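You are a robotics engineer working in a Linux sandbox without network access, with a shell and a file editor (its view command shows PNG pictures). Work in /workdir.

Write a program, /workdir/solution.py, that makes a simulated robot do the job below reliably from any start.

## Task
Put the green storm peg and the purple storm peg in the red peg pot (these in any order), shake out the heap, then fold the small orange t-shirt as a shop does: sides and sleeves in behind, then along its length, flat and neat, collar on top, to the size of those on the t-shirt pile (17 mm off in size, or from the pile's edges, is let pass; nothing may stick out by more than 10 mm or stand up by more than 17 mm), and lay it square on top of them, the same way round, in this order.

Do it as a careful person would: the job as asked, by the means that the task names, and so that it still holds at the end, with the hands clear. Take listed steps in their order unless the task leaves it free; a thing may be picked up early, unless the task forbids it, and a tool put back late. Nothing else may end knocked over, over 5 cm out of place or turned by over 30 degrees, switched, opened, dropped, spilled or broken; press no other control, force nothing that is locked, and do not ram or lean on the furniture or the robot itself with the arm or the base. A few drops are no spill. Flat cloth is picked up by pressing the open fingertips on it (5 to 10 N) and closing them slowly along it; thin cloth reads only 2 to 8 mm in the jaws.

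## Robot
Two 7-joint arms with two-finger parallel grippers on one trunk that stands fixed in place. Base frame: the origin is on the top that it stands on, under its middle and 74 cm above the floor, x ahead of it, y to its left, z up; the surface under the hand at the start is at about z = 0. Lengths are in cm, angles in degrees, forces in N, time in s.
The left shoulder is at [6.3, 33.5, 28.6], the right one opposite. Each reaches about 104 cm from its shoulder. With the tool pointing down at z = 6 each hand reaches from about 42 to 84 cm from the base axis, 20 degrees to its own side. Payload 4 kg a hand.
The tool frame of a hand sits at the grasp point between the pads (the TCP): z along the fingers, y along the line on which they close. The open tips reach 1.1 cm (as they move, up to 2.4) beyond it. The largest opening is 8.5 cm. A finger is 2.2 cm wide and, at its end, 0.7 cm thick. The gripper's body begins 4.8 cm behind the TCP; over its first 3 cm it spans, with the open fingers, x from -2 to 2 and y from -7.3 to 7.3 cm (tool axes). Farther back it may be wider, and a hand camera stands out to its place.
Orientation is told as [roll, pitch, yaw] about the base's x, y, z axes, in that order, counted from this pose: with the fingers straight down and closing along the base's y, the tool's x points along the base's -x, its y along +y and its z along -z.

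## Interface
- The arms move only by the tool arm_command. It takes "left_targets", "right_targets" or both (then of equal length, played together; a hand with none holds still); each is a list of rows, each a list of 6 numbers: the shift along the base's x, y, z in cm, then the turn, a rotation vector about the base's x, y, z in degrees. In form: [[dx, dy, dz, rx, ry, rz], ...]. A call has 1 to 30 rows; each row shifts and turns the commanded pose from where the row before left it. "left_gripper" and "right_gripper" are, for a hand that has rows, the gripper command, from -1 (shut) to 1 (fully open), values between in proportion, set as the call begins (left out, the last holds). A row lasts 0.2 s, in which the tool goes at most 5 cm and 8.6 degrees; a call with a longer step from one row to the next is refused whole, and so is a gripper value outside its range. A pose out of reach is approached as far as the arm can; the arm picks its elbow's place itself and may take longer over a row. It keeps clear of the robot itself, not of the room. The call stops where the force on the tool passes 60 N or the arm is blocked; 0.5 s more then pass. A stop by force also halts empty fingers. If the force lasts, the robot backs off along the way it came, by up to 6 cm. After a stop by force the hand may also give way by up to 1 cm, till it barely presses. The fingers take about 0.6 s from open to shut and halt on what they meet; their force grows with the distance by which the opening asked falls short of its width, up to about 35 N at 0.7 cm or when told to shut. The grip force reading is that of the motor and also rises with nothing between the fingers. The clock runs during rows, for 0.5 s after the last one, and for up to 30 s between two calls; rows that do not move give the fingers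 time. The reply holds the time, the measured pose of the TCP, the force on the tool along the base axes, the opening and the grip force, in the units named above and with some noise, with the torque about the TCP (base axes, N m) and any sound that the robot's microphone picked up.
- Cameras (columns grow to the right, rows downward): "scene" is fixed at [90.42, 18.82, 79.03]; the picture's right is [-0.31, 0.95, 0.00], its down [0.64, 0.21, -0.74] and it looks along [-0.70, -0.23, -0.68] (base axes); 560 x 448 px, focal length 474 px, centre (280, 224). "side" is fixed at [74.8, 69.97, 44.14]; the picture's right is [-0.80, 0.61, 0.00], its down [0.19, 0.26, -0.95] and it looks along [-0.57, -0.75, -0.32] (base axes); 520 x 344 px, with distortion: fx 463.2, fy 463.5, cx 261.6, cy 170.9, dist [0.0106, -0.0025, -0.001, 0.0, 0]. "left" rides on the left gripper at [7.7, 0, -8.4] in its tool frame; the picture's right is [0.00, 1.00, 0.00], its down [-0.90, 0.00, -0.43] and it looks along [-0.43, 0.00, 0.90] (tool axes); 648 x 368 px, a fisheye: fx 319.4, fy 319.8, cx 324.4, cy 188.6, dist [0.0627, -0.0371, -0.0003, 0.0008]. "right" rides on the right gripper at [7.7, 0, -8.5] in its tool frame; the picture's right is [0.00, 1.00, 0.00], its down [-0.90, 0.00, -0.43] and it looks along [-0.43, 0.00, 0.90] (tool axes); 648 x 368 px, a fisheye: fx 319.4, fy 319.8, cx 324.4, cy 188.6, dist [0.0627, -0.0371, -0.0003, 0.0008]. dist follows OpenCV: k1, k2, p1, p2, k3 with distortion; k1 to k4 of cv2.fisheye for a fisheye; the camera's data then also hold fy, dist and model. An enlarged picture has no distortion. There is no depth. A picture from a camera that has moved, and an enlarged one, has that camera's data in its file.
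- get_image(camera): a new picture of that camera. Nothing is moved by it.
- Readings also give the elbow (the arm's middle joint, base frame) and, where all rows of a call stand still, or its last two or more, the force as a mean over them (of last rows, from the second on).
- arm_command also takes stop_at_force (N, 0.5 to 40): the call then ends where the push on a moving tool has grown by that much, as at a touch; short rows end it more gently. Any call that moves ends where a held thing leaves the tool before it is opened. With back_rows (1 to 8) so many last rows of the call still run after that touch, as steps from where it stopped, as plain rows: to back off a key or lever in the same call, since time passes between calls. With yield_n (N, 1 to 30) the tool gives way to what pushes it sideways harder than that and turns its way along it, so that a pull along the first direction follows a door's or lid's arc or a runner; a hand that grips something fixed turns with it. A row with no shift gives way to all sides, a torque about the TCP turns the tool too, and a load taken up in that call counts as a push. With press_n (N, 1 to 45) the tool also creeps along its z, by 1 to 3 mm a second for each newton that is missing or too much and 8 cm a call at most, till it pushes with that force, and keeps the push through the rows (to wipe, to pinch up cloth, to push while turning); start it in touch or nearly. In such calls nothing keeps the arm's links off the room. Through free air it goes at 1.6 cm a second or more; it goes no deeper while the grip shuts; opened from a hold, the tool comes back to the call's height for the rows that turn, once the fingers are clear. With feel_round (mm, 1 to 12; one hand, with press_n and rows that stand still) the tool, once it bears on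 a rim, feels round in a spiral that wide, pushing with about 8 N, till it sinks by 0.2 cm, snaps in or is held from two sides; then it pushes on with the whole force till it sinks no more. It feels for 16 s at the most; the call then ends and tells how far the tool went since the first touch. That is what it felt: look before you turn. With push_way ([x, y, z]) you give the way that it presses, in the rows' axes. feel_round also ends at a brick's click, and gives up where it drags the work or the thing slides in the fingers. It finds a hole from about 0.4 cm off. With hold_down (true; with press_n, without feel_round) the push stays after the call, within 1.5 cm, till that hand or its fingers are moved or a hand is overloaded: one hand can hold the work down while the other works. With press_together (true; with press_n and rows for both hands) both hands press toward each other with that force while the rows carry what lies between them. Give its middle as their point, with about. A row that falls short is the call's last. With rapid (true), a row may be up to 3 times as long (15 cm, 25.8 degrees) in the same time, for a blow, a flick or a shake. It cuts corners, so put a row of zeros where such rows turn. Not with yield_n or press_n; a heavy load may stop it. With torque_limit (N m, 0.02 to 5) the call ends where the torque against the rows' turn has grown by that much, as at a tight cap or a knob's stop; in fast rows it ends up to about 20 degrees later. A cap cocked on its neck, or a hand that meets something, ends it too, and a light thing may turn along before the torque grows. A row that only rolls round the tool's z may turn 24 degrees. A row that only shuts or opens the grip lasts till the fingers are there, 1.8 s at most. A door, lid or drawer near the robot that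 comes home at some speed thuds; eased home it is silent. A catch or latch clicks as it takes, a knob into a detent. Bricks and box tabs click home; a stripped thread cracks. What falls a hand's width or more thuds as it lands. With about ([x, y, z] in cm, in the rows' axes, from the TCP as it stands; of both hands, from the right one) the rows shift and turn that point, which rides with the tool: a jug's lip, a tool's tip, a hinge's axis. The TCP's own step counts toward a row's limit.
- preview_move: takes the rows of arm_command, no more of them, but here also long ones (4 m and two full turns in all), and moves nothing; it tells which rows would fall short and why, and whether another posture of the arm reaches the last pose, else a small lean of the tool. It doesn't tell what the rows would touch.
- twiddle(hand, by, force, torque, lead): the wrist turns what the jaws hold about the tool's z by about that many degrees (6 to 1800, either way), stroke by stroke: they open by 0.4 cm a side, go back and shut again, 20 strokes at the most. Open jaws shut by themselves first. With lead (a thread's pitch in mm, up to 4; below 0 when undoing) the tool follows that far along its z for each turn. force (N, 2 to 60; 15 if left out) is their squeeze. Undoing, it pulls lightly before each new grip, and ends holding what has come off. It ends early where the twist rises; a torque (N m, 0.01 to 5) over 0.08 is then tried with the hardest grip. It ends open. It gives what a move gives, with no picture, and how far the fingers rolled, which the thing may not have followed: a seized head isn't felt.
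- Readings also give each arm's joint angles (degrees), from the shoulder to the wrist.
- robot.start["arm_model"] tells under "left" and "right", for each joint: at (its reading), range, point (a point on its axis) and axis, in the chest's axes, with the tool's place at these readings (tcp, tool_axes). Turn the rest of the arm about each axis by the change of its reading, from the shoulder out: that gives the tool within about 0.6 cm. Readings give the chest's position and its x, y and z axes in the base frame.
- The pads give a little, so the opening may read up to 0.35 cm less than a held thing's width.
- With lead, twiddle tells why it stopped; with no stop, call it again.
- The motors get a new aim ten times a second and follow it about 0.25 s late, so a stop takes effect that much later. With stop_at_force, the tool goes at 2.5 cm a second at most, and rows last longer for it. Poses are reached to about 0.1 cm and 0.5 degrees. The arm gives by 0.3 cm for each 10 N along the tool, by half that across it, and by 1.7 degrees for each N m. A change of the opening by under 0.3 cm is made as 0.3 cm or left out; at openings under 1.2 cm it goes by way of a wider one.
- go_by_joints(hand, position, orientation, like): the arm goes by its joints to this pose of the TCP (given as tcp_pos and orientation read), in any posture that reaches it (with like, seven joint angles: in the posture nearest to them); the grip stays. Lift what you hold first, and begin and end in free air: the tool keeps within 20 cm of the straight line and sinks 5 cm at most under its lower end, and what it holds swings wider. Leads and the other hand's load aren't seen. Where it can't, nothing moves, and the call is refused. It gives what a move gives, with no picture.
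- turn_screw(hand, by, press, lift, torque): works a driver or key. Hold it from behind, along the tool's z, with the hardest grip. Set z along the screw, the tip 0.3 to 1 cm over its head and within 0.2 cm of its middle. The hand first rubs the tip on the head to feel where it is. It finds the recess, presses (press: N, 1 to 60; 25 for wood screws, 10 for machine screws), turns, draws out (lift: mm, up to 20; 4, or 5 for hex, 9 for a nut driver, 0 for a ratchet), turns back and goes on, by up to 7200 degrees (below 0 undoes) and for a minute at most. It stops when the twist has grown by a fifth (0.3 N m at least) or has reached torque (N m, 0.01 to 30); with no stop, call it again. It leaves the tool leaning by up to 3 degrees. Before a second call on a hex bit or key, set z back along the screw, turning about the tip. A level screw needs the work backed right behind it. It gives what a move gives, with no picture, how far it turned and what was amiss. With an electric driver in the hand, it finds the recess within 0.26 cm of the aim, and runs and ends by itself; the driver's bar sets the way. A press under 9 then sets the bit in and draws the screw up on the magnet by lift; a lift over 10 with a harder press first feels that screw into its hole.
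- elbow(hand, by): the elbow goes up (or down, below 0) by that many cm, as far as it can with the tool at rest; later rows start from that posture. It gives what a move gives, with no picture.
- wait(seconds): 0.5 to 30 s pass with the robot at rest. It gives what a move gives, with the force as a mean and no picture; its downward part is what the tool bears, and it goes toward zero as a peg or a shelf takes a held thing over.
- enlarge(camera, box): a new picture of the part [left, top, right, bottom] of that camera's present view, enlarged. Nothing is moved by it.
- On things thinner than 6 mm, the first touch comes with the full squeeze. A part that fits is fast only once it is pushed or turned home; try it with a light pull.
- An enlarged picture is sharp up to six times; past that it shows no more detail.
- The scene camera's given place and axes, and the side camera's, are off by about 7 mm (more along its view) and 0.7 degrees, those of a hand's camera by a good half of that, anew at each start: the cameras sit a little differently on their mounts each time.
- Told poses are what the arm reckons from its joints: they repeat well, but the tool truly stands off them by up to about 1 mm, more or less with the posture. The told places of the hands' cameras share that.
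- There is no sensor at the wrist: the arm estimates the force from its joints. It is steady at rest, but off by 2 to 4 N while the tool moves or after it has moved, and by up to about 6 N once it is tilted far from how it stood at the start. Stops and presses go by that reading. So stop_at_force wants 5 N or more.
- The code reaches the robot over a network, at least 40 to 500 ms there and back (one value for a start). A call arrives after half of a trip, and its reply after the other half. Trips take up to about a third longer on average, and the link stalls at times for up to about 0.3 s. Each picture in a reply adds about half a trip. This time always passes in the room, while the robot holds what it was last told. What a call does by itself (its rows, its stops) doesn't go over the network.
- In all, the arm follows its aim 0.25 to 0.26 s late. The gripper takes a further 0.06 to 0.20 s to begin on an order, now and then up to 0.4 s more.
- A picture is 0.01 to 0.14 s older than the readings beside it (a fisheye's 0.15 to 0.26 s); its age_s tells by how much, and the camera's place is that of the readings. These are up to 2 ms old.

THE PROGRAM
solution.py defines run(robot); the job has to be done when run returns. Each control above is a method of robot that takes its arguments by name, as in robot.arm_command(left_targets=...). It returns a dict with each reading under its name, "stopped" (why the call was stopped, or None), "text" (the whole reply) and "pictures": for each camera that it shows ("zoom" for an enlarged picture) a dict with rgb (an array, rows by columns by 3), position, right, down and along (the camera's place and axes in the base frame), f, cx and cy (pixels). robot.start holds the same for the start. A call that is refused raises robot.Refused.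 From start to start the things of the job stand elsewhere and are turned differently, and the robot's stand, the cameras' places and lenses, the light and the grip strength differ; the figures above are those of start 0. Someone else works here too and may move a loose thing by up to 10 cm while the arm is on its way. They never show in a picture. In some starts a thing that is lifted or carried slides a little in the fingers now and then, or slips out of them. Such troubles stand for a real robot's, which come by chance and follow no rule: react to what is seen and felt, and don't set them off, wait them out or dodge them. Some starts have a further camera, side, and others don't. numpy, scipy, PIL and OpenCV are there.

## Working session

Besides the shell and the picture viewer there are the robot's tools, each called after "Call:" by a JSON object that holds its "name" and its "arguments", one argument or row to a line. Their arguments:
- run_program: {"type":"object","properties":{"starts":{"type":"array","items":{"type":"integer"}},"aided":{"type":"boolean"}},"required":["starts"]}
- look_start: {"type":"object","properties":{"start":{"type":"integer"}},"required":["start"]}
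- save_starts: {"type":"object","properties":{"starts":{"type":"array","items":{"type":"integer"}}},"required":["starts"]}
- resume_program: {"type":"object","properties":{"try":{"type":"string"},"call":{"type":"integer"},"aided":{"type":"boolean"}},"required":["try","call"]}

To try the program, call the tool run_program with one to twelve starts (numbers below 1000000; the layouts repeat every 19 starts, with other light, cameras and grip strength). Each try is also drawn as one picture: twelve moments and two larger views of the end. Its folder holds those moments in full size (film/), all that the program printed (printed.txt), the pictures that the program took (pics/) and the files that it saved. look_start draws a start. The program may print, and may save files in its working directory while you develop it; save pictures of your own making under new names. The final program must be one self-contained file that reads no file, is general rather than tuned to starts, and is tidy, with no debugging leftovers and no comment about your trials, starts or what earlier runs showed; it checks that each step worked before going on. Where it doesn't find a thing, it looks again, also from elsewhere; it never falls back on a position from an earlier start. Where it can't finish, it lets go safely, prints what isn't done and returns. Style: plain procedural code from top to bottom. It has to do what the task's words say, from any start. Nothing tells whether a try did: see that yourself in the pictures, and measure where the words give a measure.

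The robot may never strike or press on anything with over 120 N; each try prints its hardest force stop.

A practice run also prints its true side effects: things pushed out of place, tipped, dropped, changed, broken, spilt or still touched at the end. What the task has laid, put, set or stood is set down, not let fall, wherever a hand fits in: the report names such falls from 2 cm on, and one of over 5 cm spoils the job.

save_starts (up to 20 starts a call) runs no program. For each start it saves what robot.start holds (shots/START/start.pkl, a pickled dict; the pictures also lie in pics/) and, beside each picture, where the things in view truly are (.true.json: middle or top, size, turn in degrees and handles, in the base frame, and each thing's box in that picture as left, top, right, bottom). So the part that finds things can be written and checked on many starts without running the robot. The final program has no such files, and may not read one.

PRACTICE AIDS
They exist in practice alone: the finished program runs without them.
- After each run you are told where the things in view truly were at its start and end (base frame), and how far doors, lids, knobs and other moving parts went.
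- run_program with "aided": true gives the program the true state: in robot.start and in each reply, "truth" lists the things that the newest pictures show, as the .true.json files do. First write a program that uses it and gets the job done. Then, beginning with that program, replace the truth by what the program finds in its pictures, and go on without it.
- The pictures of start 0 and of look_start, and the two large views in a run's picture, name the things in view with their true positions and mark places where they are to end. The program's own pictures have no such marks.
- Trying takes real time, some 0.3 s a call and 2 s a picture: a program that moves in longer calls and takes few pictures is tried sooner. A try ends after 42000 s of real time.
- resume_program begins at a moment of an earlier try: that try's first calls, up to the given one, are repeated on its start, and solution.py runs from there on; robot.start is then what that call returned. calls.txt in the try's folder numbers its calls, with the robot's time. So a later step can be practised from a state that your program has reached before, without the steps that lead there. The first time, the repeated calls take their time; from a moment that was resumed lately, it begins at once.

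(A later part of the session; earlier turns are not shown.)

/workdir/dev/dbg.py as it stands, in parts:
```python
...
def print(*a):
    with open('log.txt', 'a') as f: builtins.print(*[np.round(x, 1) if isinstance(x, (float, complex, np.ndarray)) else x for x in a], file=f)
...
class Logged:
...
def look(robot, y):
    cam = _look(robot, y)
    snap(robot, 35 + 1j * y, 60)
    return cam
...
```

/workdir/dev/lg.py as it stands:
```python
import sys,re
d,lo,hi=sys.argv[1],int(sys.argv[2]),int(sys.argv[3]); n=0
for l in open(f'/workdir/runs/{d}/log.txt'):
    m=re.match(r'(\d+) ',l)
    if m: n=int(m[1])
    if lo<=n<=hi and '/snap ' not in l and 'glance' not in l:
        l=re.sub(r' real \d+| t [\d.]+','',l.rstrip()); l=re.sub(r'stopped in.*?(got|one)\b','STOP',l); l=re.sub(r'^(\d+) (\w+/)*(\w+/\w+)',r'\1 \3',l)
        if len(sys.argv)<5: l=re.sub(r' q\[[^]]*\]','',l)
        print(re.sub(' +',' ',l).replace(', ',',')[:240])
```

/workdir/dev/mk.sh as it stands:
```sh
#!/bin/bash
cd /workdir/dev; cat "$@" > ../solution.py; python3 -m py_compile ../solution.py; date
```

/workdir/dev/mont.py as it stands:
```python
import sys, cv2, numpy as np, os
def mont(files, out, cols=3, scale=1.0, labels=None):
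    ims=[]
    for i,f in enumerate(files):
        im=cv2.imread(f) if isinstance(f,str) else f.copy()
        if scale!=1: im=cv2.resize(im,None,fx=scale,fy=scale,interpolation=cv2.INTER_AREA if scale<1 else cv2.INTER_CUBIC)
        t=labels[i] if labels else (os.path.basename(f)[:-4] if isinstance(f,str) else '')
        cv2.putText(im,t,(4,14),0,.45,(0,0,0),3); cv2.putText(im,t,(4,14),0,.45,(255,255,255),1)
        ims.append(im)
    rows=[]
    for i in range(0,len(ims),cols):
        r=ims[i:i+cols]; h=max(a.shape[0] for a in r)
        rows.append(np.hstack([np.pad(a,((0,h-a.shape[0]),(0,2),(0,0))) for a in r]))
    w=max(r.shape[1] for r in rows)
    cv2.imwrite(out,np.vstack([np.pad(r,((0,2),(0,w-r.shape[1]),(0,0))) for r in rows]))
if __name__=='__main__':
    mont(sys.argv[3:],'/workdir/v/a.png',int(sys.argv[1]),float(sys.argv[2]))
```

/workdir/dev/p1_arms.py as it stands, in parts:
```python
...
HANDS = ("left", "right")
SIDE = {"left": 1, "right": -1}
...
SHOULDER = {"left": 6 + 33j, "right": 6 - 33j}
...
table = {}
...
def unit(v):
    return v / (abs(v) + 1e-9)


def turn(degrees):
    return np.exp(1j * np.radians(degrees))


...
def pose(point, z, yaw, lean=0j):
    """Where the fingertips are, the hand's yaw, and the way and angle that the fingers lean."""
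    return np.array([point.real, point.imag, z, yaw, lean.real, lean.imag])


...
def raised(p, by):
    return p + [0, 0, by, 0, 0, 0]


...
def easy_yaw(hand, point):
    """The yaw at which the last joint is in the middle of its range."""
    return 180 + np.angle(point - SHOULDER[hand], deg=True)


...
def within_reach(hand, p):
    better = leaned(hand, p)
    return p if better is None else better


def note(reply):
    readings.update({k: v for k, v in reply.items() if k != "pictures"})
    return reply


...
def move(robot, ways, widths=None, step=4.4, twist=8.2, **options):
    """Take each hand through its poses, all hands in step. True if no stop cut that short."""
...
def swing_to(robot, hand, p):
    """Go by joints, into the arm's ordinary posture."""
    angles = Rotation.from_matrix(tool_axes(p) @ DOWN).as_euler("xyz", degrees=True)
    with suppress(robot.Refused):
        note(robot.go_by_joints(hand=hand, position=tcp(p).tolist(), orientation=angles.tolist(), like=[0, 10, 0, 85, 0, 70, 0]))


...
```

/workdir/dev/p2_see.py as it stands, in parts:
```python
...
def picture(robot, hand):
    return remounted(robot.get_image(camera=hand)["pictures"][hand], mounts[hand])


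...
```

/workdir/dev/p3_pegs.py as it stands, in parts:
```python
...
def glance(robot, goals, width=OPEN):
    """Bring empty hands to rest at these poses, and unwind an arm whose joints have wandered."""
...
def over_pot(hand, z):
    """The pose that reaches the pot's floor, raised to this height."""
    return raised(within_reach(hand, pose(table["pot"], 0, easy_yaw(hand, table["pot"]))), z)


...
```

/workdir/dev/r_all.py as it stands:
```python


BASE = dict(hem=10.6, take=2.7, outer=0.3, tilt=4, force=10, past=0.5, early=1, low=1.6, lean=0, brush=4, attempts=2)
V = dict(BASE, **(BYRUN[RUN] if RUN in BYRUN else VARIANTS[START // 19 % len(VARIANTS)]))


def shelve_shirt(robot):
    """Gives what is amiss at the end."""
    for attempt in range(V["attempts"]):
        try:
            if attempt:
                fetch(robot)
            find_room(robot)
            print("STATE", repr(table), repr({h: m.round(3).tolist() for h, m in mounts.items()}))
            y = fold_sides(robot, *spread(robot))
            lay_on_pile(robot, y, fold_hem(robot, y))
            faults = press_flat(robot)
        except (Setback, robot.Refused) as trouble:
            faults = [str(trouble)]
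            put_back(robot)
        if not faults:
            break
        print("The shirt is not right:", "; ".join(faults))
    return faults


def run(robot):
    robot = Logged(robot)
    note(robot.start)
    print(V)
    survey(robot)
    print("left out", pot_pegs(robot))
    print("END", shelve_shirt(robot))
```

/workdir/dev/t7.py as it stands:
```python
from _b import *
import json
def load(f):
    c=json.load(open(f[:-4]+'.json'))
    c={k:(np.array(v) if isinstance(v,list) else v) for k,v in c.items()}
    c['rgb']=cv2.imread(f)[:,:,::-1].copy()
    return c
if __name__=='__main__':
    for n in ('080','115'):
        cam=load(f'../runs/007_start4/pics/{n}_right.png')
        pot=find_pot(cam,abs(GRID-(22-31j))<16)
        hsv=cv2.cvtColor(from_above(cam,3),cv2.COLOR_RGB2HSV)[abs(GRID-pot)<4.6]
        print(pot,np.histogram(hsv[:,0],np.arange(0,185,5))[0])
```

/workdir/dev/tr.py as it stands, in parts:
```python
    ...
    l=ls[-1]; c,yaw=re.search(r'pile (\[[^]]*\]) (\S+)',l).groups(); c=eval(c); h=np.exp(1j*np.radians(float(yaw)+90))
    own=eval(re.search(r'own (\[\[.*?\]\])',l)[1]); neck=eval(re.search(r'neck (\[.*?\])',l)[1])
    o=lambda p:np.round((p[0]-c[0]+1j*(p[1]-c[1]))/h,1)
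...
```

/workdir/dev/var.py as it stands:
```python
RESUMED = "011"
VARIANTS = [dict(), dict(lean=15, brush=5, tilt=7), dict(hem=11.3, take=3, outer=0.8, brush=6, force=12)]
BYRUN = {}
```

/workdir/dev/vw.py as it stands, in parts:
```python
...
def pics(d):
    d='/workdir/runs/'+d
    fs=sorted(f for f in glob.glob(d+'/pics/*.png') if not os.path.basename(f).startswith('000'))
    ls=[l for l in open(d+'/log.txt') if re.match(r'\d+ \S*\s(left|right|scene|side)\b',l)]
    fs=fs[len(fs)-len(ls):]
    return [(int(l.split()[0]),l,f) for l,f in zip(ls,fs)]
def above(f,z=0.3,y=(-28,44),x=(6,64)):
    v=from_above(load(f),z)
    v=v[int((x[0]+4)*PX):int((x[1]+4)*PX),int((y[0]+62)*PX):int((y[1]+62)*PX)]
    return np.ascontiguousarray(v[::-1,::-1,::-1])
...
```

```bash
cd /workdir/dev; cat vw.py; cat util.py; python3 lg.py 019_start570 240 280 | cut -c1-260; ls ../runs/019_start570/pics | grep png | tr '\n' ' '
```

```text
"""vw.py run_start pattern [cols scale] : montage of a run's pictures whose log line matches; hand pictures are redrawn from above"""
import sys,re,glob,json,os
from _b import *
from mont import mont
from t7 import load
def pics(d):
    d='/workdir/runs/'+d
    fs=sorted(f for f in glob.glob(d+'/pics/*.png') if not os.path.basename(f).startswith('000'))
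    ls=[l for l in open(d+'/log.txt') if re.match(r'\d+ \S*\s(left|right|scene|side)\b',l)]
    fs=fs[len(fs)-len(ls):]
    return [(int(l.split()[0]),l,f) for l,f in zip(ls,fs)]
def above(f,z=0.3,y=(-28,44),x=(6,64)):
    v=from_above(load(f),z)
    v=v[int((x[0]+4)*PX):int((x[1]+4)*PX),int((y[0]+62)*PX):int((y[1]+62)*PX)]
    return np.ascontiguousarray(v[::-1,::-1,::-1])
if __name__=='__main__':
    cols,scale=int(sys.argv[1]),float(sys.argv[2]); ims=[];labels=[]
    for spec in sys.argv[3:]:
        d,pat,*rng=spec.split(':'); lo,hi=map(int,rng[0].split('-')) if rng else (0,9999)
        for d in sorted(os.path.basename(p) for p in glob.glob('/workdir/runs/'+d)):
          for n,l,f in pics(d):
            if lo<=n<=hi and re.search(pat,l):
                if 'zoom' in f or 'scene' in f:
                    im=cv2.imread(f); im=cv2.resize(im,(int(im.shape[1]*290/im.shape[0]*scale),int(290*scale)),interpolation=cv2.INTER_AREA)
                elif 'peek' in l: im=cv2.resize(cv2.imread(f)[60:,100:548],None,fx=scale,fy=scale)
                else: im=cv2.resize(above(f),None,fx=scale,fy=scale)
                ims.append(im); labels.append(f'{d[9:]}:{n}')
    mont(ims,'/workdir/v/a.png',cols,1,labels)
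import json, glob, os, pickle
from base0 import *
def load(f):
    c=json.load(open(f[:-4]+'.json'))
    c={k:(np.array(v) if isinstance(v,list) else v) for k,v in c.items()}
    c['rgb']=cv2.imread(f)[:,:,::-1].copy()
    return c
242 come_down/move R[44.5,23.5,0.8,155.7,-0,0.2] w4.0 F[0,1,2]
243 come_down/grip R[44.6,23.5,0.6,155.7,0,0.1] w4.03 F[0,0,5]
244 pinch/grip R[44.5,23.5,0.4,155.7,0,0.1] w0.29 F[-1,-1,7]
245 carry/move L[46,48.4,36,179.8,0,0.0] w8.53 F[1,0,0] R[41.3,24.3,57.6,70.2,3.2,46.0] w0.29 F[-2,2,0]
246 carry/move R[41.3,24.2,57.9,69.9,3.8,46.1] w0.29 F[-1,2,-1]
247 carry/move L[43.2,18.4,38,180.1,6,-0.1] w8.53 F[0,2,-1] R[41.4,-25.6,21.9,69.8,0,34.7] w0.29 F[-1,3,0]
248 shake_out/picture left pot [32.2,-29.4] 0 own [[44.3,-8.1,1.7],[41.4,-25.5,21.7],[42.6,-6.6,0.5],[54.5,7.5,1.7]] neck [31.9,0.8,1.5] open 0.4 top 23.3
250 come_down/move L[54.1,7.1,0.8,128.3,-0.3,0.0] w4.03 F[0,1,0]
251 come_down/grip L[54.1,7.2,0.3,128.3,-0.4,-0.2] w4.08 F[0,1,7]
252 pinch/grip L[54.2,6.9,0.5,128.3,-0.3,-0.4] w0.29 F[0,1,7]
253 carry/move L[41.2,18.5,33.5,179.7,-0.6,-24.7] w0.23 F[1,1,-1] R[41.3,-8.9,24.1,69.8,0.4,25.2] w0.29 F[-2,2,-2]
254 carry/move L[41.3,-11.7,58,180.4,0,-40.1] w0.23 F[0,3,-1] R[45.9,-35.6,35.9,180.2,0.3,-0.2] w8.48 F[-1,-1,-1]
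255 carry/move L[41.3,-11.7,58,180.1,0.3,-39.9] w0.23 F[-3,3,0]
256 carry/move L[41.3,38.2,22,179.7,-0.3,-34.9] w0.23 F[0,0,0] R[43.2,-5.8,38,179.9,5.7,-0.0] w8.48 F[0,0,0]
257 shake_out/picture right pot [32.2,-29.4] 0 pile [37.2,47.1,5.2] 85.0 own [[50.3,12.9,0.2],[43.7,-0.3,0.6],[36.3,-0.6,0.7],[40.8,39.1,23.3]] neck [35.1,25.2,2.6] open 0.4 top 23.3
259 come_down/move R[37.7,-0.3,0.7,171.8,0,0.0] w4.0 F[0,0,1]
260 come_down/grip R[37.7,-0.2,0.3,171.8,0.2,0.4] w4.03 F[-1,-1,7]
261 pinch/grip R[37.9,-0.1,0.5,171.9,0.7,0.3] w0.23 F[2,2,7]
262 carry/move L[41.3,21.5,23.9,179.8,0.2,-25.4] w0.23 F[0,-1,-1] R[41.1,-5.9,33.6,180.2,-0.4,24.5] w0.23 F[-1,1,-2]
263 carry/move L[46,48.3,36,180.4,0.1,0.2] w8.48 F[0,1,-1] R[41.3,24.2,58,180.1,3.4,46.3] w0.23 F[-2,2,-1]
264 carry/move R[41.3,24.3,58,179.7,3.7,45.6] w0.23 F[-1,2,0]
265 carry/move L[43.2,18.3,38,179.9,5.7,0.3] w8.48 F[1,2,0] R[41.3,-25.5,22.1,180.2,-0.1,35.2] w0.23 F[-2,3,0]
266 shake_out/picture left pot [32.2,-29.4] 0 own [[48.9,13.4,0.4],[44.7,-9.7,0.2],[39.9,-25.7,22.4],[43.3,13.3,1.3]] neck [36.6,-11.6,2.2] open 0.3 top 23.3
268 come_down/move L[44.7,12.6,0.7,196.7,0.1,-0.2] w4.03 F[-1,1,1]
269 come_down/grip L[44.7,12.6,0.5,196.7,0,-0.4] w4.03 F[1,1,6]
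270 pinch/grip L[44.8,12.6,0.5,196.2,0.2,-0.2] w0.29 F[1,0,6]
271 carry/move L[49.1,26.4,34.7,180.3,-0.1,-24.8] w0.29 F[1,1,-3] R[49.2,-10.8,34.9,180.1,0.3,25.0] w0.23 F[-1,0,0]
272 shake_out/move STOP L[49.3,32,34.9,179.9,-0.2,-24.9] w0.29 F[0,-1,0] R[49.3,-16.4,34.9,180,-0.2,25.1] w0.23 F[-1,3,-2]
span 47.4 39.6
274 carry/move L[24.8,31.6,2.1,179.8,-9.6,9.1] w0.29 F[2,-2,-1] R[24.8,-16,2,179.8,0.3,-8.0] w0.23 F[0,0,0]
276 release/move L[24.8,31.6,14,179.9,-9.7,9.0] w3.48 F[1,1,-2] R[24.8,-16,14.1,179.8,0.3,-7.9] w3.51 F[1,1,0]
278 look/picture right pot [32.2,-29.4] 0 pile [37.2,47.1,5.2] 85.0 own [[55.8,24.7,1.2],[55.9,-7.0,1.2],[22.5,-15.4,0.6],[22.7,32.3,1.6]] neck [29.0,9.0,0.3] open 0.8 top 2.7
neck (22.1+14.8j) 179.3 22.0
Trying again: the shirt's neck does not show
000_left.png 000_right.png 000_scene.png 000_side.png 006_left.png 007_right.png 010_left.png 011_right.png 013_left.png 014_right.png 017_left.png 018_right.png 020_left.png 021_right.png 025_right.png 028_right.png 034_right.png 038_right.png 042_right.png 045_left.png 046_right.png 050_right.png 052_right.png 058_right.png 062_right.png 069_right.png 071_left.png 072_right.png 073_right.png 076_right.png 077_zoom.png 089_left.png 100_right.png 112_left.png 120_zoom.png 123_zoom.png 126_right.png 127_zoom.png 138_zoom.png 141_right.png 142_zoom.png 150_right.png 151_zoom.png 159_zoom.png 162_right.png 163_zoom.png 170_zoom.png 175_right.png 176_zoom.png 184_zoom.png 189_left.png 190_right.png 192_right.png 193_zoom.png 195_zoom.png 197_zoom.png 206_zoom.png 210_zoom.png 215_zoom.png 217_zoom.png 236_zoom.png 238_zoom.png 253_zoom.png 255_zoom.png 257_left.png 270_zoom.png 274_left.png 275_right.png 276_right.png 279_right.png 280_zoom.png 290_left.png 300_right.png 310_left.png 317_zoom.png 319_zoom.png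 322_right.png 323_zoom.png 325_right.png 326_zoom.png 336_right.png 346_left.png 356_right.png 363_zoom.png 365_zoom.png 368_right.png 369_zoom.png 378_zoom.png 381_right.png 382_zoom.png 389_right.png 390_zoom.png 392_right.png 393_zoom.png 404_left.png 414_right.png 423_left.png 430_zoom.png 433_zoom.png 436_right.png 437_zoom.png 445_zoom.png 448_right.png 449_zoom.png 458_right.png 459_zoom.png 461_right.png 462_zoom.png 471_right.png 481_left.png 491_right.png 498_zoom.png 500_zoom.png 503_right.png 504_zoom.png 
```

```bash
cd /workdir/dev; python3 - <<'E'
import sys,re
sys.argv=['x']
from vw import *
ims=[];lab=[]
for d,ns in (('570',[278,321,385,406,449]),('582',[275,340,360]),('596',[393,437]),('598',[376,444,489]),('624',[300,368,411]),('594',[263])):
    P=pics('019_start'+d)
    for n in ns:
        c=[(abs(m-n),m,l,f) for m,l,f in P if 'look/picture' in l]
        _,m,l,f=min(c)
        im=above(f)
        own=eval(re.search(r'own (\[\[.*?\]\])',l)[1]); neck=eval(re.search(r'neck (\[.*?\])',l)[1])
        for p,t in zip(own+[neck],['h0','h1','s0','s1','n']):
            u,v=int((44-p[1])*5),int((64-p[0])*5)
            cv2.circle(im,(u,v),3,(255,0,0),-1); cv2.putText(im,t,(u+4,v),0,.5,(255,0,0),2)
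        ims.append(im); lab.append(f'{d}:{m}')
mont(ims,'/tmp/a.png',5,1,lab)
E
```

```text
(no output)
```

View /tmp/a.png

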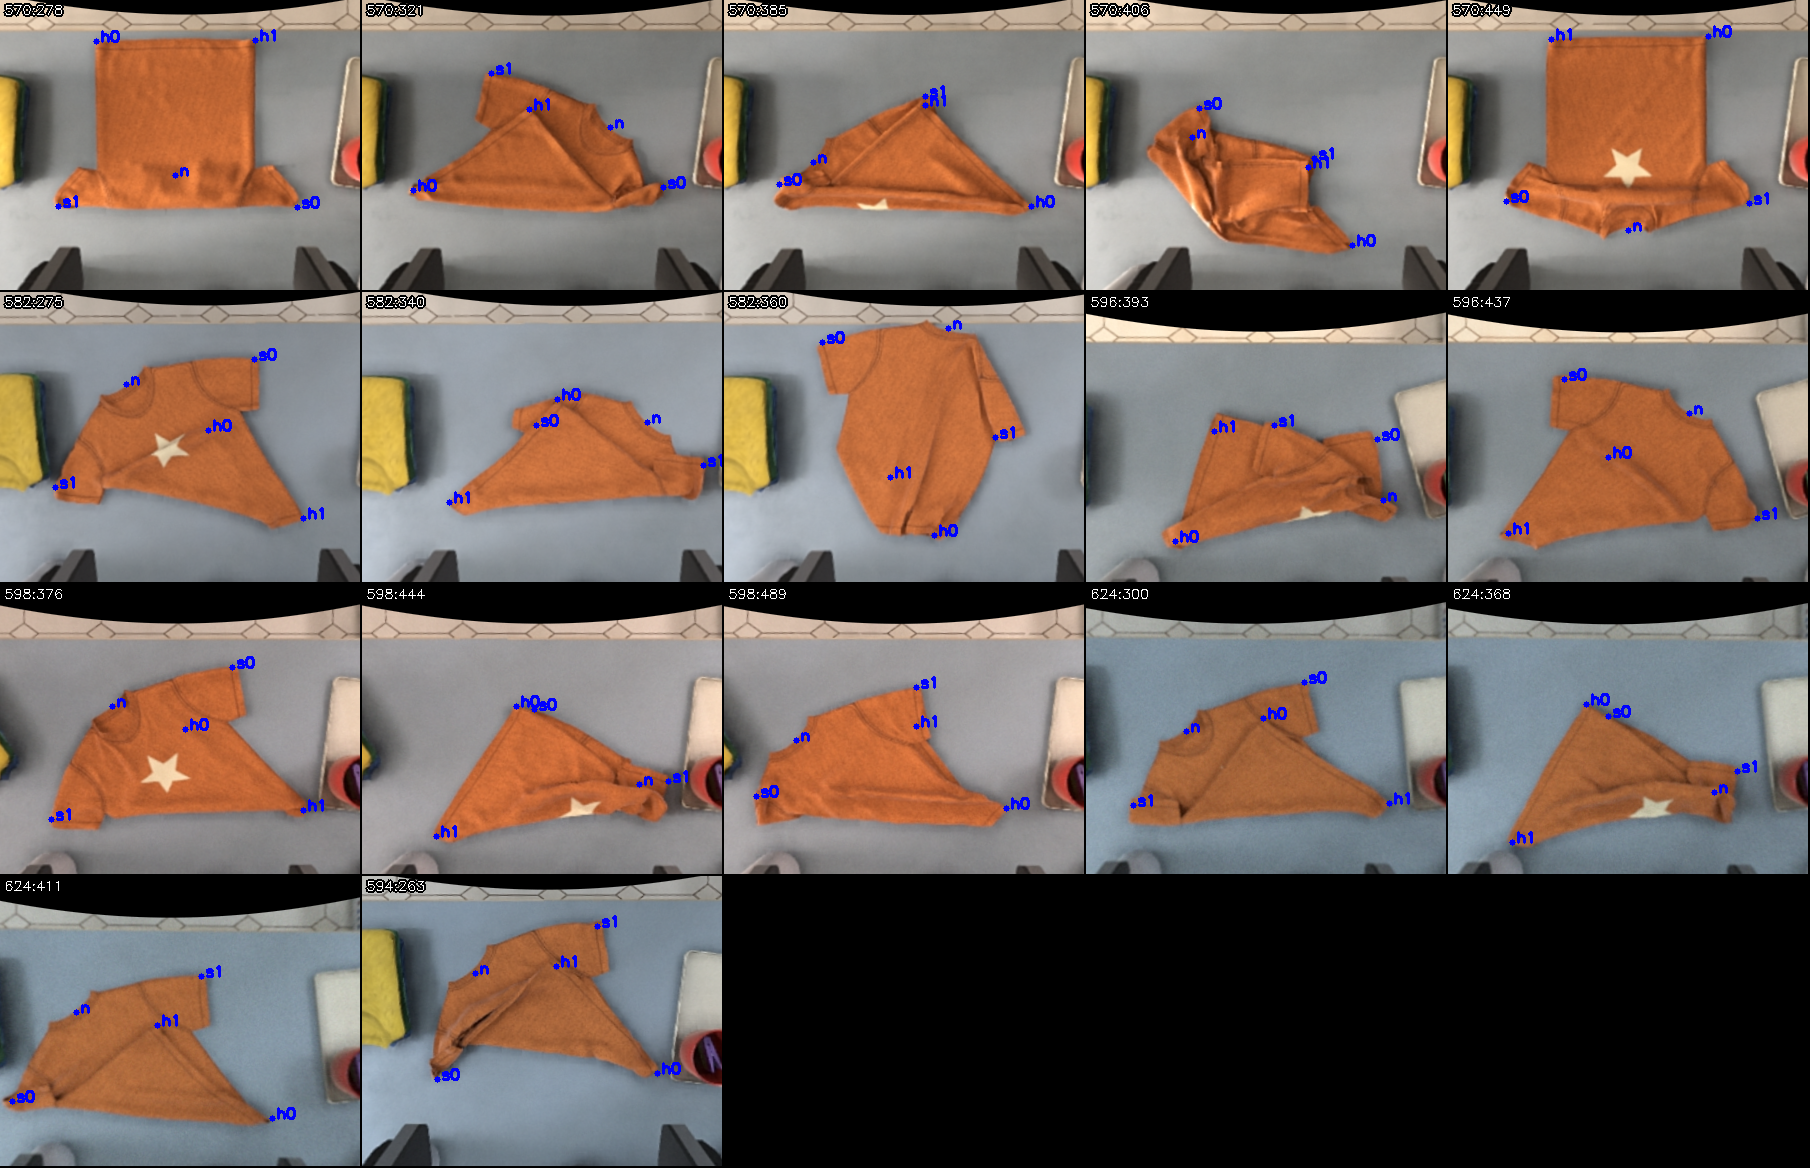

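```bash
cd /workdir/dev; grep -h -A12 "^span" ../runs/01[0-9]*/log.txt | grep -E "^(span|neck)" | paste - - | awk '{print $2, $NF}' | sort -n | tr '\n' ';'; echo; python3 - <<'E'
import sys,re
sys.argv=['x']
from vw import *
ims=[];lab=[]
for d in '573 578 570 582 596 598 603 594 618 610 624'.split():
    for m,l,f in pics('019_start'+d):
        if 'lay_on_pile/snap' in l:
            im=cv2.imread(f); im=cv2.resize(im,(int(im.shape[1]*330/im.shape[0]),330),interpolation=cv2.INTER_AREA); ims.append(im[:,20:-20]); lab.append(f'{d}:{m}')
mont(ims,'/tmp/a.png',4,1,lab)
E
```

```text
(32.1+2.1j) 38.7;(36.9+27.9j) 37.5;(39+4.1j) 17.8;45.8 19.3;46.4 18.2;46.7 18.3;46.7 20.4;46.7 6.0;47.0 10.8;47.2 38.0;47.4 22.0;47.5 22.3;47.7 20.3;48.1 5.9;48.3 22.0;49.0 5.7;49.2 22.2;49.3 19.1;49.7 10.3;49.7 14.4;49.7 5.2;49.8 6.7;49.9 10.3;49.9 5.2;50.1 22.0;50.2 10.7;50.3 5.9;50.4 11.1;50.5 9.4;50.7 13.8;50.9 10.2;50.9 21.2;51.1 6.5;51.1 8.8;51.2 10.9;51.3 13.3;51.3 4.3;51.4 4.9;51.4 8.2;51.5 4.3;51.7 5.0;51.7 5.5;51.8 5.0;51.8 5.3;51.9 3.8;51.9 5.5;51.9 5.7;52.0 8.1;52.1 4.7;52.1 6.0;52.1 6.6;52.1 8.3;52.2 5.6;52.4 4.5;52.4 4.5;52.4 6.6;52.6 11.3;52.6 13.2;52.6 14.6;52.6 9.4;52.7 6.5;52.8 5.4;52.8 7.4;52.9 7.5;53.0 11.1;53.0 5.0;53.1 10.3;53.1 4.2;53.1 9.1;53.2 6.2;53.3 8.6;53.5 5.6;53.6 4.6;53.6 5.6;53.7 10.3;53.7 11.9;53.7 6.6;53.7 7.6;53.8 6.7;
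```

View /tmp/a.png

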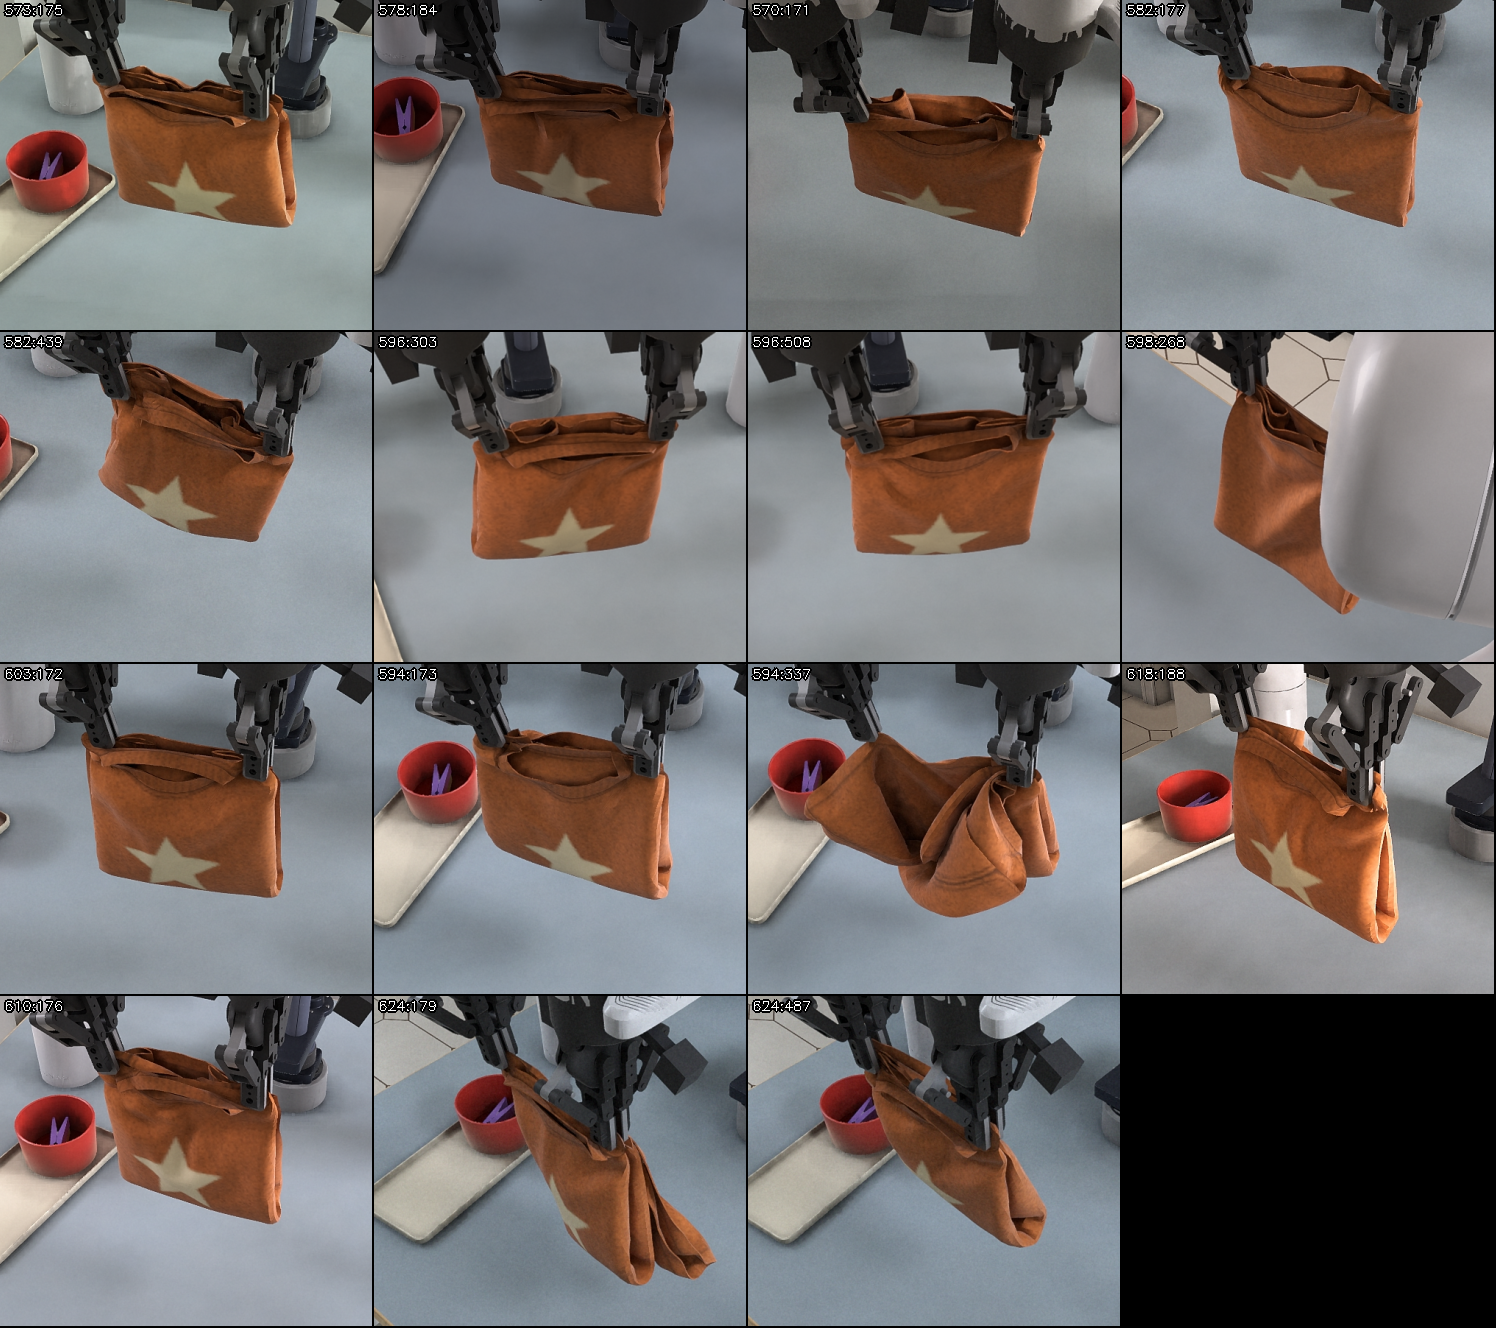

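```bash
cd /workdir/dev; python3 lg.py 019_start598 490 504 | cut -c1-250; echo; python3 lg.py 019_start582 424 440 | cut -c1-250; echo;  grep -B4 -A5 "^missed" ../runs/019_start578/log.txt | sed -E 's/ q\[[^]]*\]//g' | cut -c1-230; grep -h -E "stopped|short|reach" ../runs/019_start*/log.txt | grep -v "shake_out/move" | sed -E 's/ F\[[^]]*\]//g' | cut -c1-330 | head -30; for s in 573 596 624; do tail -3 ../runs/019_start$s/log.txt | grep -o "real [0-9]*" | tail -1; grep -o "t [0-9.]* real [0-9]*" ../runs/019_start$s/log.txt | tail -1; done
```

```text
neck (32.9+29.7j) 44.2 5.2
Trying again: the shirt lies too near to other things
492 look/picture right pot [25.2,-26.2] 0 pile [32.4,51.2,5.2] 120.0 own [[19.1,-12.5,0.2],[35.6,5.6,0.1],[21.5,37.5,0.4],[43.2,5.5,0.7]] neck [32.7,29.5,0.2] open 0.6 top 3.2
496 come_down/move L[17.7,34.2,1.3,258.7,-25.7,-2.6] w4.08 F[1,-2,8]
497 come_down/grip L[17.7,34.2,1.2,258.7,-25.6,-2.5] w4.13 F[1,-2,8]
498 pinch/grip L[17.3,34.1,0.7,258.7,-25.6,-2.5] w0.0 F[2,-3,8]
missed left
500 come_down/move L[17.6,34.2,1.4,259,-25.8,-2.8] w5.6 F[1,-2,8]
501 come_down/grip L[17.6,34.2,1.3,258.9,-25.7,-2.7] w5.6 F[2,-2,8]
502 pinch/grip L[17.3,34.1,0.7,258.9,-25.9,-2.6] w0.0 F[0,-2,8]
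missed left
Trying again: a pinch missed the cloth
504 release/move L[17.1,34.1,12.6,258.9,-25.6,-2.5] w3.47 F[0,-1,1]
The shirt is not right: the shirt would not lie flat
END ['the shirt would not lie flat']

424 lay_on_pile/close_ups right pot [30.4,-34.0] 0 pile [35.5,41.6,5.2] 90.0 own [[53.5,-4.4,1.8],[51.4,0.5,2.5],[45.4,-4.7,1.5],[43.9,0.6,2.0]] neck [55.7,-1.5,0.2] open 0.3 top 5.0
426 lay_on_pile/close_ups right pot [30.4,-34.0] 0 pile [35.5,41.6,5.2] 90.0 own [[53.5,-4.4,1.8],[51.4,0.5,2.5],[45.4,-4.7,1.5],[43.9,0.6,2.0]] neck [55.7,-1.5,0.2] open 0.3 top 5.0
ends 10.0 10.9 hem 6.9 8.5 by lengths 9.5 10.6 bite 5.2 6.8 8.4
429 come_down/move L[52.9,5.9,1.4,265.9,-4.1,0.2] w5.24 F[0,1,2] R[53.4,-8.4,1.7,265.7,-2.8,15.3] w5.2 F[-1,1,-1]
430 come_down/grip L[52.8,5.9,0.6,265.9,-4.1,0.2] w5.24 F[1,0,5] R[53.4,-8,0.4,265.8,-2.9,15.3] w5.2 F[0,1,4]
431 come_down/grip L[52.8,5.8,0.4,265.8,-4.2,0.0] w5.28 F[1,0,9] R[53.4,-7.9,0.2,265.9,-3.1,15.3] w5.24 F[0,-1,10]
432 pinch/grip L[52.9,5.8,0.7,265.6,-4,-0.3] w0.64 F[1,1,10] R[53.5,-7.8,0.6,266,-2.7,15.5] w0.0 F[-1,1,10]
missed right
434 come_down/move R[53.4,-8.4,1.6,266,-3.2,15.4] w6.72 F[0,0,0]
435 come_down/grip R[53.3,-8,0.1,266,-3.3,15.4] w6.72 F[2,-1,1]
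436 come_down/grip R[53.3,-7.9,-0.2,265.9,-3.3,15.4] w6.8 F[-1,-1,8]
437 pinch/grip R[53.4,-7.8,0.6,265.9,-3.1,15.9] w0.8 F[0,0,12]
438 carry/move L[41.4,6.8,28.6,266,-0.1,0.5] w0.32 F[0,1,-1] R[40.5,-7.7,30,265.3,0.9,14.6] w0.76 F[-2,1,-3]
hang 17.6 end (29.1+41.6j) lean 0.0
440 carry/move L[47.6,49.1,24,271.4,0.1,0.0] w0.32 F[-1,1,0] R[47.9,35,25.6,271.6,6.8,26.4] w0.76 F[-1,3,0]

72 pinch/come_down/glance/move t 126.8 real 540   L[37.8,10.7,13.7,193.7,0.1,0.2] w3.96 F[0,1,1]
73 take_tip/pinch/come_down/move t 128.7 real 580   L[37.6,10.8,0.7,193.6,0,-0.2] w3.96 F[0,1,1]
74 take_tip/pinch/come_down/grip t 130.3 real 615   L[37.7,10.7,0.5,193.6,0.1,-0.4] w3.96 F[-1,2,6]
75 shake_out/take_tip/pinch/grip t 131.9 real 645   L[37.7,10.6,0.7,193.4,0.3,-0.2] w0.0 F[1,0,6]
missed left
76 pinch/come_down/glance/move t 133.5 real 672   L[37.5,10.8,13.5,193.5,-0.3,0.1] w5.47 F[0,0,1]
77 take_tip/pinch/come_down/move t 135.2 real 698   L[37.6,10.7,0.7,193.4,0.1,0.0] w5.47 F[0,0,2]
78 take_tip/pinch/come_down/grip t 136.8 real 726   L[37.6,10.7,0.3,193.4,0.2,-0.1] w5.52 F[0,2,5]
79 shake_out/take_tip/pinch/grip t 138.4 real 761   L[37.8,10.5,0.7,193.5,0.4,-0.5] w0.43 F[1,0,6]
80 spread/shake_out/carry/move t 141.7 real 828   L[36.1,22,33.6,180.4,-0.2,-24.4] w0.4 F[1,0,-1] R[36.3,-5.3,24,339.9,-0.1,25.0] w0.24 F[2,-1,1]
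49 pot_pegs/put_peg/move t 75.7 real 99 stopped in row 11 (right hand): the force on the tool changed by as much as was asked; the commanded pose now lies on the row's line, as far along as the tool got  R[31.9,-30,2.7,186.5,0.2,0.1] w1.85 q[157,-30,147,141,51,20,-48]
49 pot_pegs/put_peg/move t 73.5 real 92 stopped in row 11 (right hand): the force on the tool changed by as much as was asked; the commanded pose now lies on the row's line, as far along as the tool got  R[25.9,-25.7,2.8,199.8,-7.4,-2.8] w1.84 q[40,28,26,141,-28,24,31]
49 pot_pegs/put_peg/move t 84.5 real 104 stopped in row 11 (right hand): the force on the tool changed by as much as was asked; the commanded pose now lies on the row's line, as far along as the tool got  R[22.7,-25.9,3.1,203,-12.1,-5.0] w1.76 q[48,29,33,142,-29,30,34]
53 pot_pegs/peg_in_pot/glance/move t 90.2 real 111 stopped in row 5 (right hand): the arm was blocked (forearm on something outside); the commanded pose is now the measured one  R[21.1,-26.3,24.2,203.1,-1.2,-1.0] w8.52 q[68,-21,29,129,10,72,-21]
44 pot_pegs/take_peg/move t 70.4 real 88 stopped in row 6 (right hand): the force on the tool changed by as much as was asked; the commanded pose now lies on the row's line, as far along as the tool got  R[40.5,-35.7,1.9,256.1,-0.6,-1.9] w3.44 q[2,32,6,125,-4,24,83]
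56 pot_pegs/put_peg/move t 87.7 real 110 stopped in row 11 (right hand): the force on the tool changed by as much as was asked; the commanded pose now lies on the row's line, as far along as the tool got  R[30.3,-34.3,2.7,176.7,-2.8,0.4] w1.84 q[9,26,17,141,-24,18,26]
49 pot_pegs/put_peg/move t 82.3 real 103 stopped in row 11 (right hand): the force on the tool changed by as much as was asked; the commanded pose now lies on the row's line, as far along as the tool got  R[28.1,-24.2,2.7,201.9,-4,-1.6] w1.79 q[44,28,30,141,-36,23,39]
49 pot_pegs/put_peg/move t 84.9 real 103 stopped in row 11 (right hand): the force on the tool changed by as much as was asked; the commanded pose now lies on the row's line, as far along as the tool got  R[25.5,-29.4,2.8,190.6,-10.8,-1.9] w1.81 q[28,28,23,141,-23,26,26]
49 pot_pegs/put_peg/move t 75.5 real 96 stopped in row 11 (right hand): the force on the tool changed by as much as was asked; the commanded pose now lies on the row's line, as far along as the tool got  R[25.3,-26.1,2.8,199.4,-8.7,-2.7] w1.76 q[43,28,32,142,-32,27,37]
49 pot_pegs/put_peg/move t 75.8 real 99 stopped in row 11 (right hand): the force on the tool changed by as much as was asked; the commanded pose now lies on the row's line, as far along as the tool got  R[26.4,-33.7,2.9,178.1,-8.7,0.3] w1.82 q[17,27,25,142,-26,24,29]
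49 pot_pegs/put_peg/move t 79.2 real 101 stopped in row 11 (right hand): the force on the tool changed by as much as was asked; the commanded pose now lies on the row's line, as far along as the tool got  R[23.4,-25,2.8,204.4,-11.3,-4.9] w1.79 q[48,30,32,141,-30,30,35]
53 pot_pegs/peg_in_pot/glance/move t 84.8 real 107 stopped in row 5 (right hand): the arm was blocked (forearm on something outside); the commanded pose is now the measured one  R[21.6,-25.5,25.2,204.6,-0.4,-0.5] w8.51 q[68,-21,28,127,10,73,-20]
24 pot_pegs/take_peg/move t 39.9 real 49 stopped in row 5 (right hand): the force on the tool changed by as much as was asked; the commanded pose now lies on the row's line, as far along as the tool got  R[38.1,-36.6,2.3,87.6,0.5,16.9] w3.47 q[10,41,47,127,-60,52,-10]
44 pot_pegs/put_peg/move t 69.7 real 86 stopped in row 11 (right hand): the force on the tool changed by as much as was asked; the commanded pose now lies on the row's line, as far along as the tool got  R[22.6,-33.7,2.5,177.5,-15.9,0.7] w1.8 q[19,31,29,142,-27,30,32]
64 pot_pegs/put_peg/move t 94.8 real 120 stopped in row 11 (right hand): the force on the tool changed by as much as was asked; the commanded pose now lies on the row's line, as far along as the tool got  R[22.7,-33.2,3,179.4,-16.2,0.4] w1.76 q[17,29,24,141,-21,30,25]
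192 lay_on_pile/release/release/move t 344.7 real 3382  ["right hand out of reach, approached as far as the arm can: row 10 (row 10: the arm would meet the robot's body; short by 0.3 cm and 0.0 degrees)"] L[14.8,48.6,11.3,286.8,-4.5,-2.7] w3.01 q[-23,4,36,143,0,38,-48] R[16.8,34.4,10.9,286.6,-7.9,13.5] w3.04 q[58,58,-42,61,29,59
49 pot_pegs/put_peg/move t 86.2 real 107 stopped in row 11 (right hand): the force on the tool changed by as much as was asked; the commanded pose now lies on the row's line, as far along as the tool got  R[25.7,-26.7,2.9,197.7,-8.7,-2.4] w1.8 q[32,27,20,141,-22,24,24]
227 shelve_shirt/press_flat/lift/move t 465.1 real 5101 stopped in row 3 (left hand): the held thing left the tool; the commanded pose is now the measured one  L[37.4,56.6,13.7,277.2,0.1,0.0] w3.51 q[-19,22,24,110,-12,50,-48]
49 pot_pegs/put_peg/move t 77.3 real 102 stopped in row 11 (right hand): the force on the tool changed by as much as was asked; the commanded pose now lies on the row's line, as far along as the tool got  R[29.7,-33.8,2.8,178.2,-3.7,0.1] w1.8 q[-2,26,0,140,0,18,1]
187 pinch/come_down/glance/move t 351.1 real 3703  ['left hand out of reach, approached as far as the arm can: row 7 (row 7: the arm would meet the other arm; short by 3.6 cm and 4.0 degrees)'] L[16.8,14.3,16.1,237.6,-2.6,5.3] w4.04 q[27,5,-35,129,4,53,-122] R[15.1,1.3,14,101.8,0.4,-0.1] w4.04 q[124,28,67,117,-32,55,-118]
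188 fold_hem/pinch/come_down/move t 354.6 real 3706  ['left hand out of reach, approached as far as the arm can: row 2 (row 2: the arm would meet the other arm; short by 0.7 cm and 0.0 degrees)'] L[15.6,13.2,9.4,240.2,-2.3,5.1] w4.04 q[14,27,-65,135,34,44,-165] R[15.1,1.4,8,102.4,-0.1,0.6] w4.04 q[116,34,58,122,-42,46,-109]
The shirt is not right: a place on the shirt is out of reach
237 shake_out/carry_both/carry/move t 470.5 real 5355 stopped in row 25 (left hand): the arm was blocked (arm near the other arm); the commanded pose is now the measured one ['left hand out of reach, approached as far as the arm can: row 25 (row 25: the arm would meet the other arm; short by 2.2 cm and 3.0 degrees)', 'right hand
277 shake_out/carry_both/carry/move t 564.4 real 6918  ['left hand out of reach, approached as far as the arm can: row 25 (row 25: the arm would meet the other arm; short by 1.0 cm and 1.0 degrees)', 'right hand out of reach, approached as far as the arm can: row 25 (row 25: the arm would meet the other arm; short by 2.2 cm and 
279 shake_out/release/release/move t 568.2 real 6993  ['left hand out of reach, approached as far as the arm can: row 7 (row 7: the arm would meet the other arm; short by 1.5 cm and 0.0 degrees)'] L[25.5,23.9,5.8,179.8,-2.5,8.9] w3.48 q[2,26,-41,138,40,36,-77] R[26.6,7.3,7.5,180.1,-0.1,-6.8] w3.48 q[40,46,-42,94,35,62,-94]
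280 release/release/lift/move t 570.4 real 6996  ['left hand out of reach, approached as far as the arm can: row 3 (row 3: the arm would meet the other arm; short by 1.9 cm and 0.0 degrees)'] L[25.5,23.8,12.4,179.8,-2.4,8.9] w3.48 q[-26,32,-82,132,41,60,-84] R[26.7,7.2,14.2,180,-0.2,-6.8] w3.48 q[38,40,-46,90,31,70,-91]
321 shake_out/carry_both/carry/move t 659.4 real 8078  ['left hand out of reach, approached as far as the arm can: row 25 (row 25: the arm would meet the other arm; short by 2.4 cm and 3.0 degrees)'] L[26.8,24,2.6,180.5,-1.2,7.3] w0.36 q[-8,40,-55,140,64,41,-102] R[24.5,7.2,2,179.9,-0,-8.4] w0.36 q[62,44,-10,97,13,48,-78]
364 shake_out/carry_both/carry/move t 754.8 real 8927  ['left hand out of reach, approached as far as the arm can: row 25 (row 25: the arm would meet the other arm; short by 1.5 cm and 2.0 degrees)'] L[26,23.8,2.5,180.2,-1.8,8.1] w0.32 q[-2,37,-48,140,60,37,-98] R[24.5,7.4,2,179.5,-0.1,-8.1] w0.29 q[60,44,-12,97,15,48,-81]
366 shake_out/release/release/move t 757.6 real 8953  ['right hand out of reach, approached as far as the arm can: row 6 (row 6: the arm would meet the other arm; short by 0.6 cm and 0.0 degrees)'] L[26,23.7,5.9,180.1,-2,8.4] w3.52 q[-14,39,-67,138,55,50,-97] R[24.5,7.3,4.8,179.5,0,-8.0] w3.48 q[59,41,-13,96,15,52,-80]
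367 release/release/lift/move t 759.0 real 8958  ['right hand out of reach, approached as far as the arm can: row 2 (row 2: the arm would meet the other arm; short by 1.4 cm and 0.0 degrees)'] L[25.9,23.8,9.9,180.1,-2,8.4] w3.52 q[-23,40,-83,135,50,62,-95] R[24.5,7.3,8,179.5,0,-8.0] w3.48 q[59,38,-14,95,14,56,-79]
t 384.9 real 4183
t 1138.4 real 10863
t 1133.0 real 11432
```

```bash
cd /workdir/dev; mkdir -p old/r019; cp p?_*.py r_all.py dbg.py var.py old/r019/; python3 - <<'E'
import re,glob,collections
c=collections.defaultdict(list)
for f in glob.glob('/workdir/runs/019*/log.txt'):
    for l in open(f):
        if not re.match(r'\d+ ',l): continue
        for h,q in re.findall(r'([LR])\[[^]]*\] w\S+ F\[[^]]*\] q\[([^]]*)\]',l):
            q=list(map(int,q.split(',')))
            if q[1]<-10: c[l.split()[1]+h].append(q[1])
for k,v in c.items(): print(k,len(v),min(v))
E
cat > r_t.py <<'E'
V = {}
def run(robot):
    robot = Logged(robot)
    note(robot.start)
    swing_to(robot, "left", pose(40 + 35j, 38, 150))
    swing_to(robot, "right", pose(40 - 25j, 38, 210))
    table["edge"] = 53
    for y in (0, 2.5, -2):
        for lean in (0, 5, 8):
            look(robot, y)
            ps = {h: pose(10.8 + 1j * (y + 6.1 * SIDE[h]), 1.2, 180 + 70 * SIDE[h], lean * turn(-20 * SIDE[h])) for h in HANDS}
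            ps = {h: within_reach(h, p) for h, p in ps.items()}
            glance(robot, {h: raised(p, 13) for h, p in ps.items()}, 5.4)
            move(robot, {h: [raised(p, 4), p] for h, p in ps.items()}, step=[4.5, 2])
            move(robot, {h: [raised(p, 14)] for h, p in ps.items()})
    for pot in (22.3 - 33.4j, 22.7 - 26j, 23.2 - 25j):
        table["pot"] = pot
        u = unit(pot - SHOULDER["right"])
        glance(robot, {"left": pose(36 + 36j, 40, 180)})
        glance(robot, {"right": over_pot("right", 12)})
        glance(robot, {"right": pose(pot - 3 * u, 22, easy_yaw("right", pot), -10 * u)})
        picture(robot, "right")
E
sed -e '/^def snap/,$d' dbg.py > dbg0.py; echo "def snap(*a): pass" >> dbg0.py; ./mk.sh p1_arms.py p2_see.py p3_pegs.py p4_cloth.py dbg0.py r_t.py
```

```text
survey/glance/moveL 12 -12
pot_pegs/take_stock/glance/moveL 24 -13
pot_pegs/peg_in_pot/glance/moveR 23 -29
pot_pegs/peg_in_pot/glance/swing_toR 2 -22
find_room/take_stock/glance/moveL 19 -20
lay_out/carry_both/carry/moveL 30 -63
pinch/come_down/glance/moveL 16 -33
pinch/come_down/glance/swing_toL 6 -55
fold_hem/pinch/come_down/moveL 14 -43
fold_hem/pinch/come_down/gripL 30 -44
shelve_shirt/fold_hem/pinch/gripL 14 -44
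fold_hem/fold_over/carry/moveL 14 -56
fold_over/release/release/moveL 14 -50
lay_on_pile/take_stock/glance/swing_toL 14 -12
release/release/lift/moveL 1 -13
inspect/close_ups/glance/moveL 18 -33
lay_out/carry_both/carry/moveR 8 -66
shelve_shirt/fetch/glance/moveR 1 -48
shelve_shirt/fetch/glance/swing_toL 1 -11
lay_out/release/release/moveL 2 -54
look/look/glance/moveL 2 -34
shelve_shirt/fetch/glance/moveL 6 -29
spread/shake_out/carry/moveL 3 -58
lay_on_pile/take_stock/glance/moveL 1 -12
inspect/close_ups/glance/swing_toL 2 -40
fetch/pinch/come_down/moveL 1 -39
fetch/pinch/come_down/gripL 4 -40
shelve_shirt/fetch/pinch/gripL 1 -41
shelve_shirt/fetch/carry/moveL 2 -24
find_room/take_stock/glance/moveR 2 -14
find_room/take_stock/glance/swing_toL 1 -12
look/look/glance/moveR 3 -35
lay_on_pile/release/release/moveL 4 -23
pot_pegs/take_peg/moveR 5 -48
pot_pegs/take_peg/gripR 1 -48
pot_pegs/put_peg/moveR 3 -30
pot_pegs/put_peg/gripR 1 -30
lay_out/release/release/moveR 1 -58
drag/come_down/glance/moveR 1 -38
shelve_shirt/lay_on_pile/moveL 1 -16
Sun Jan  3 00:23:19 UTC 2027
```

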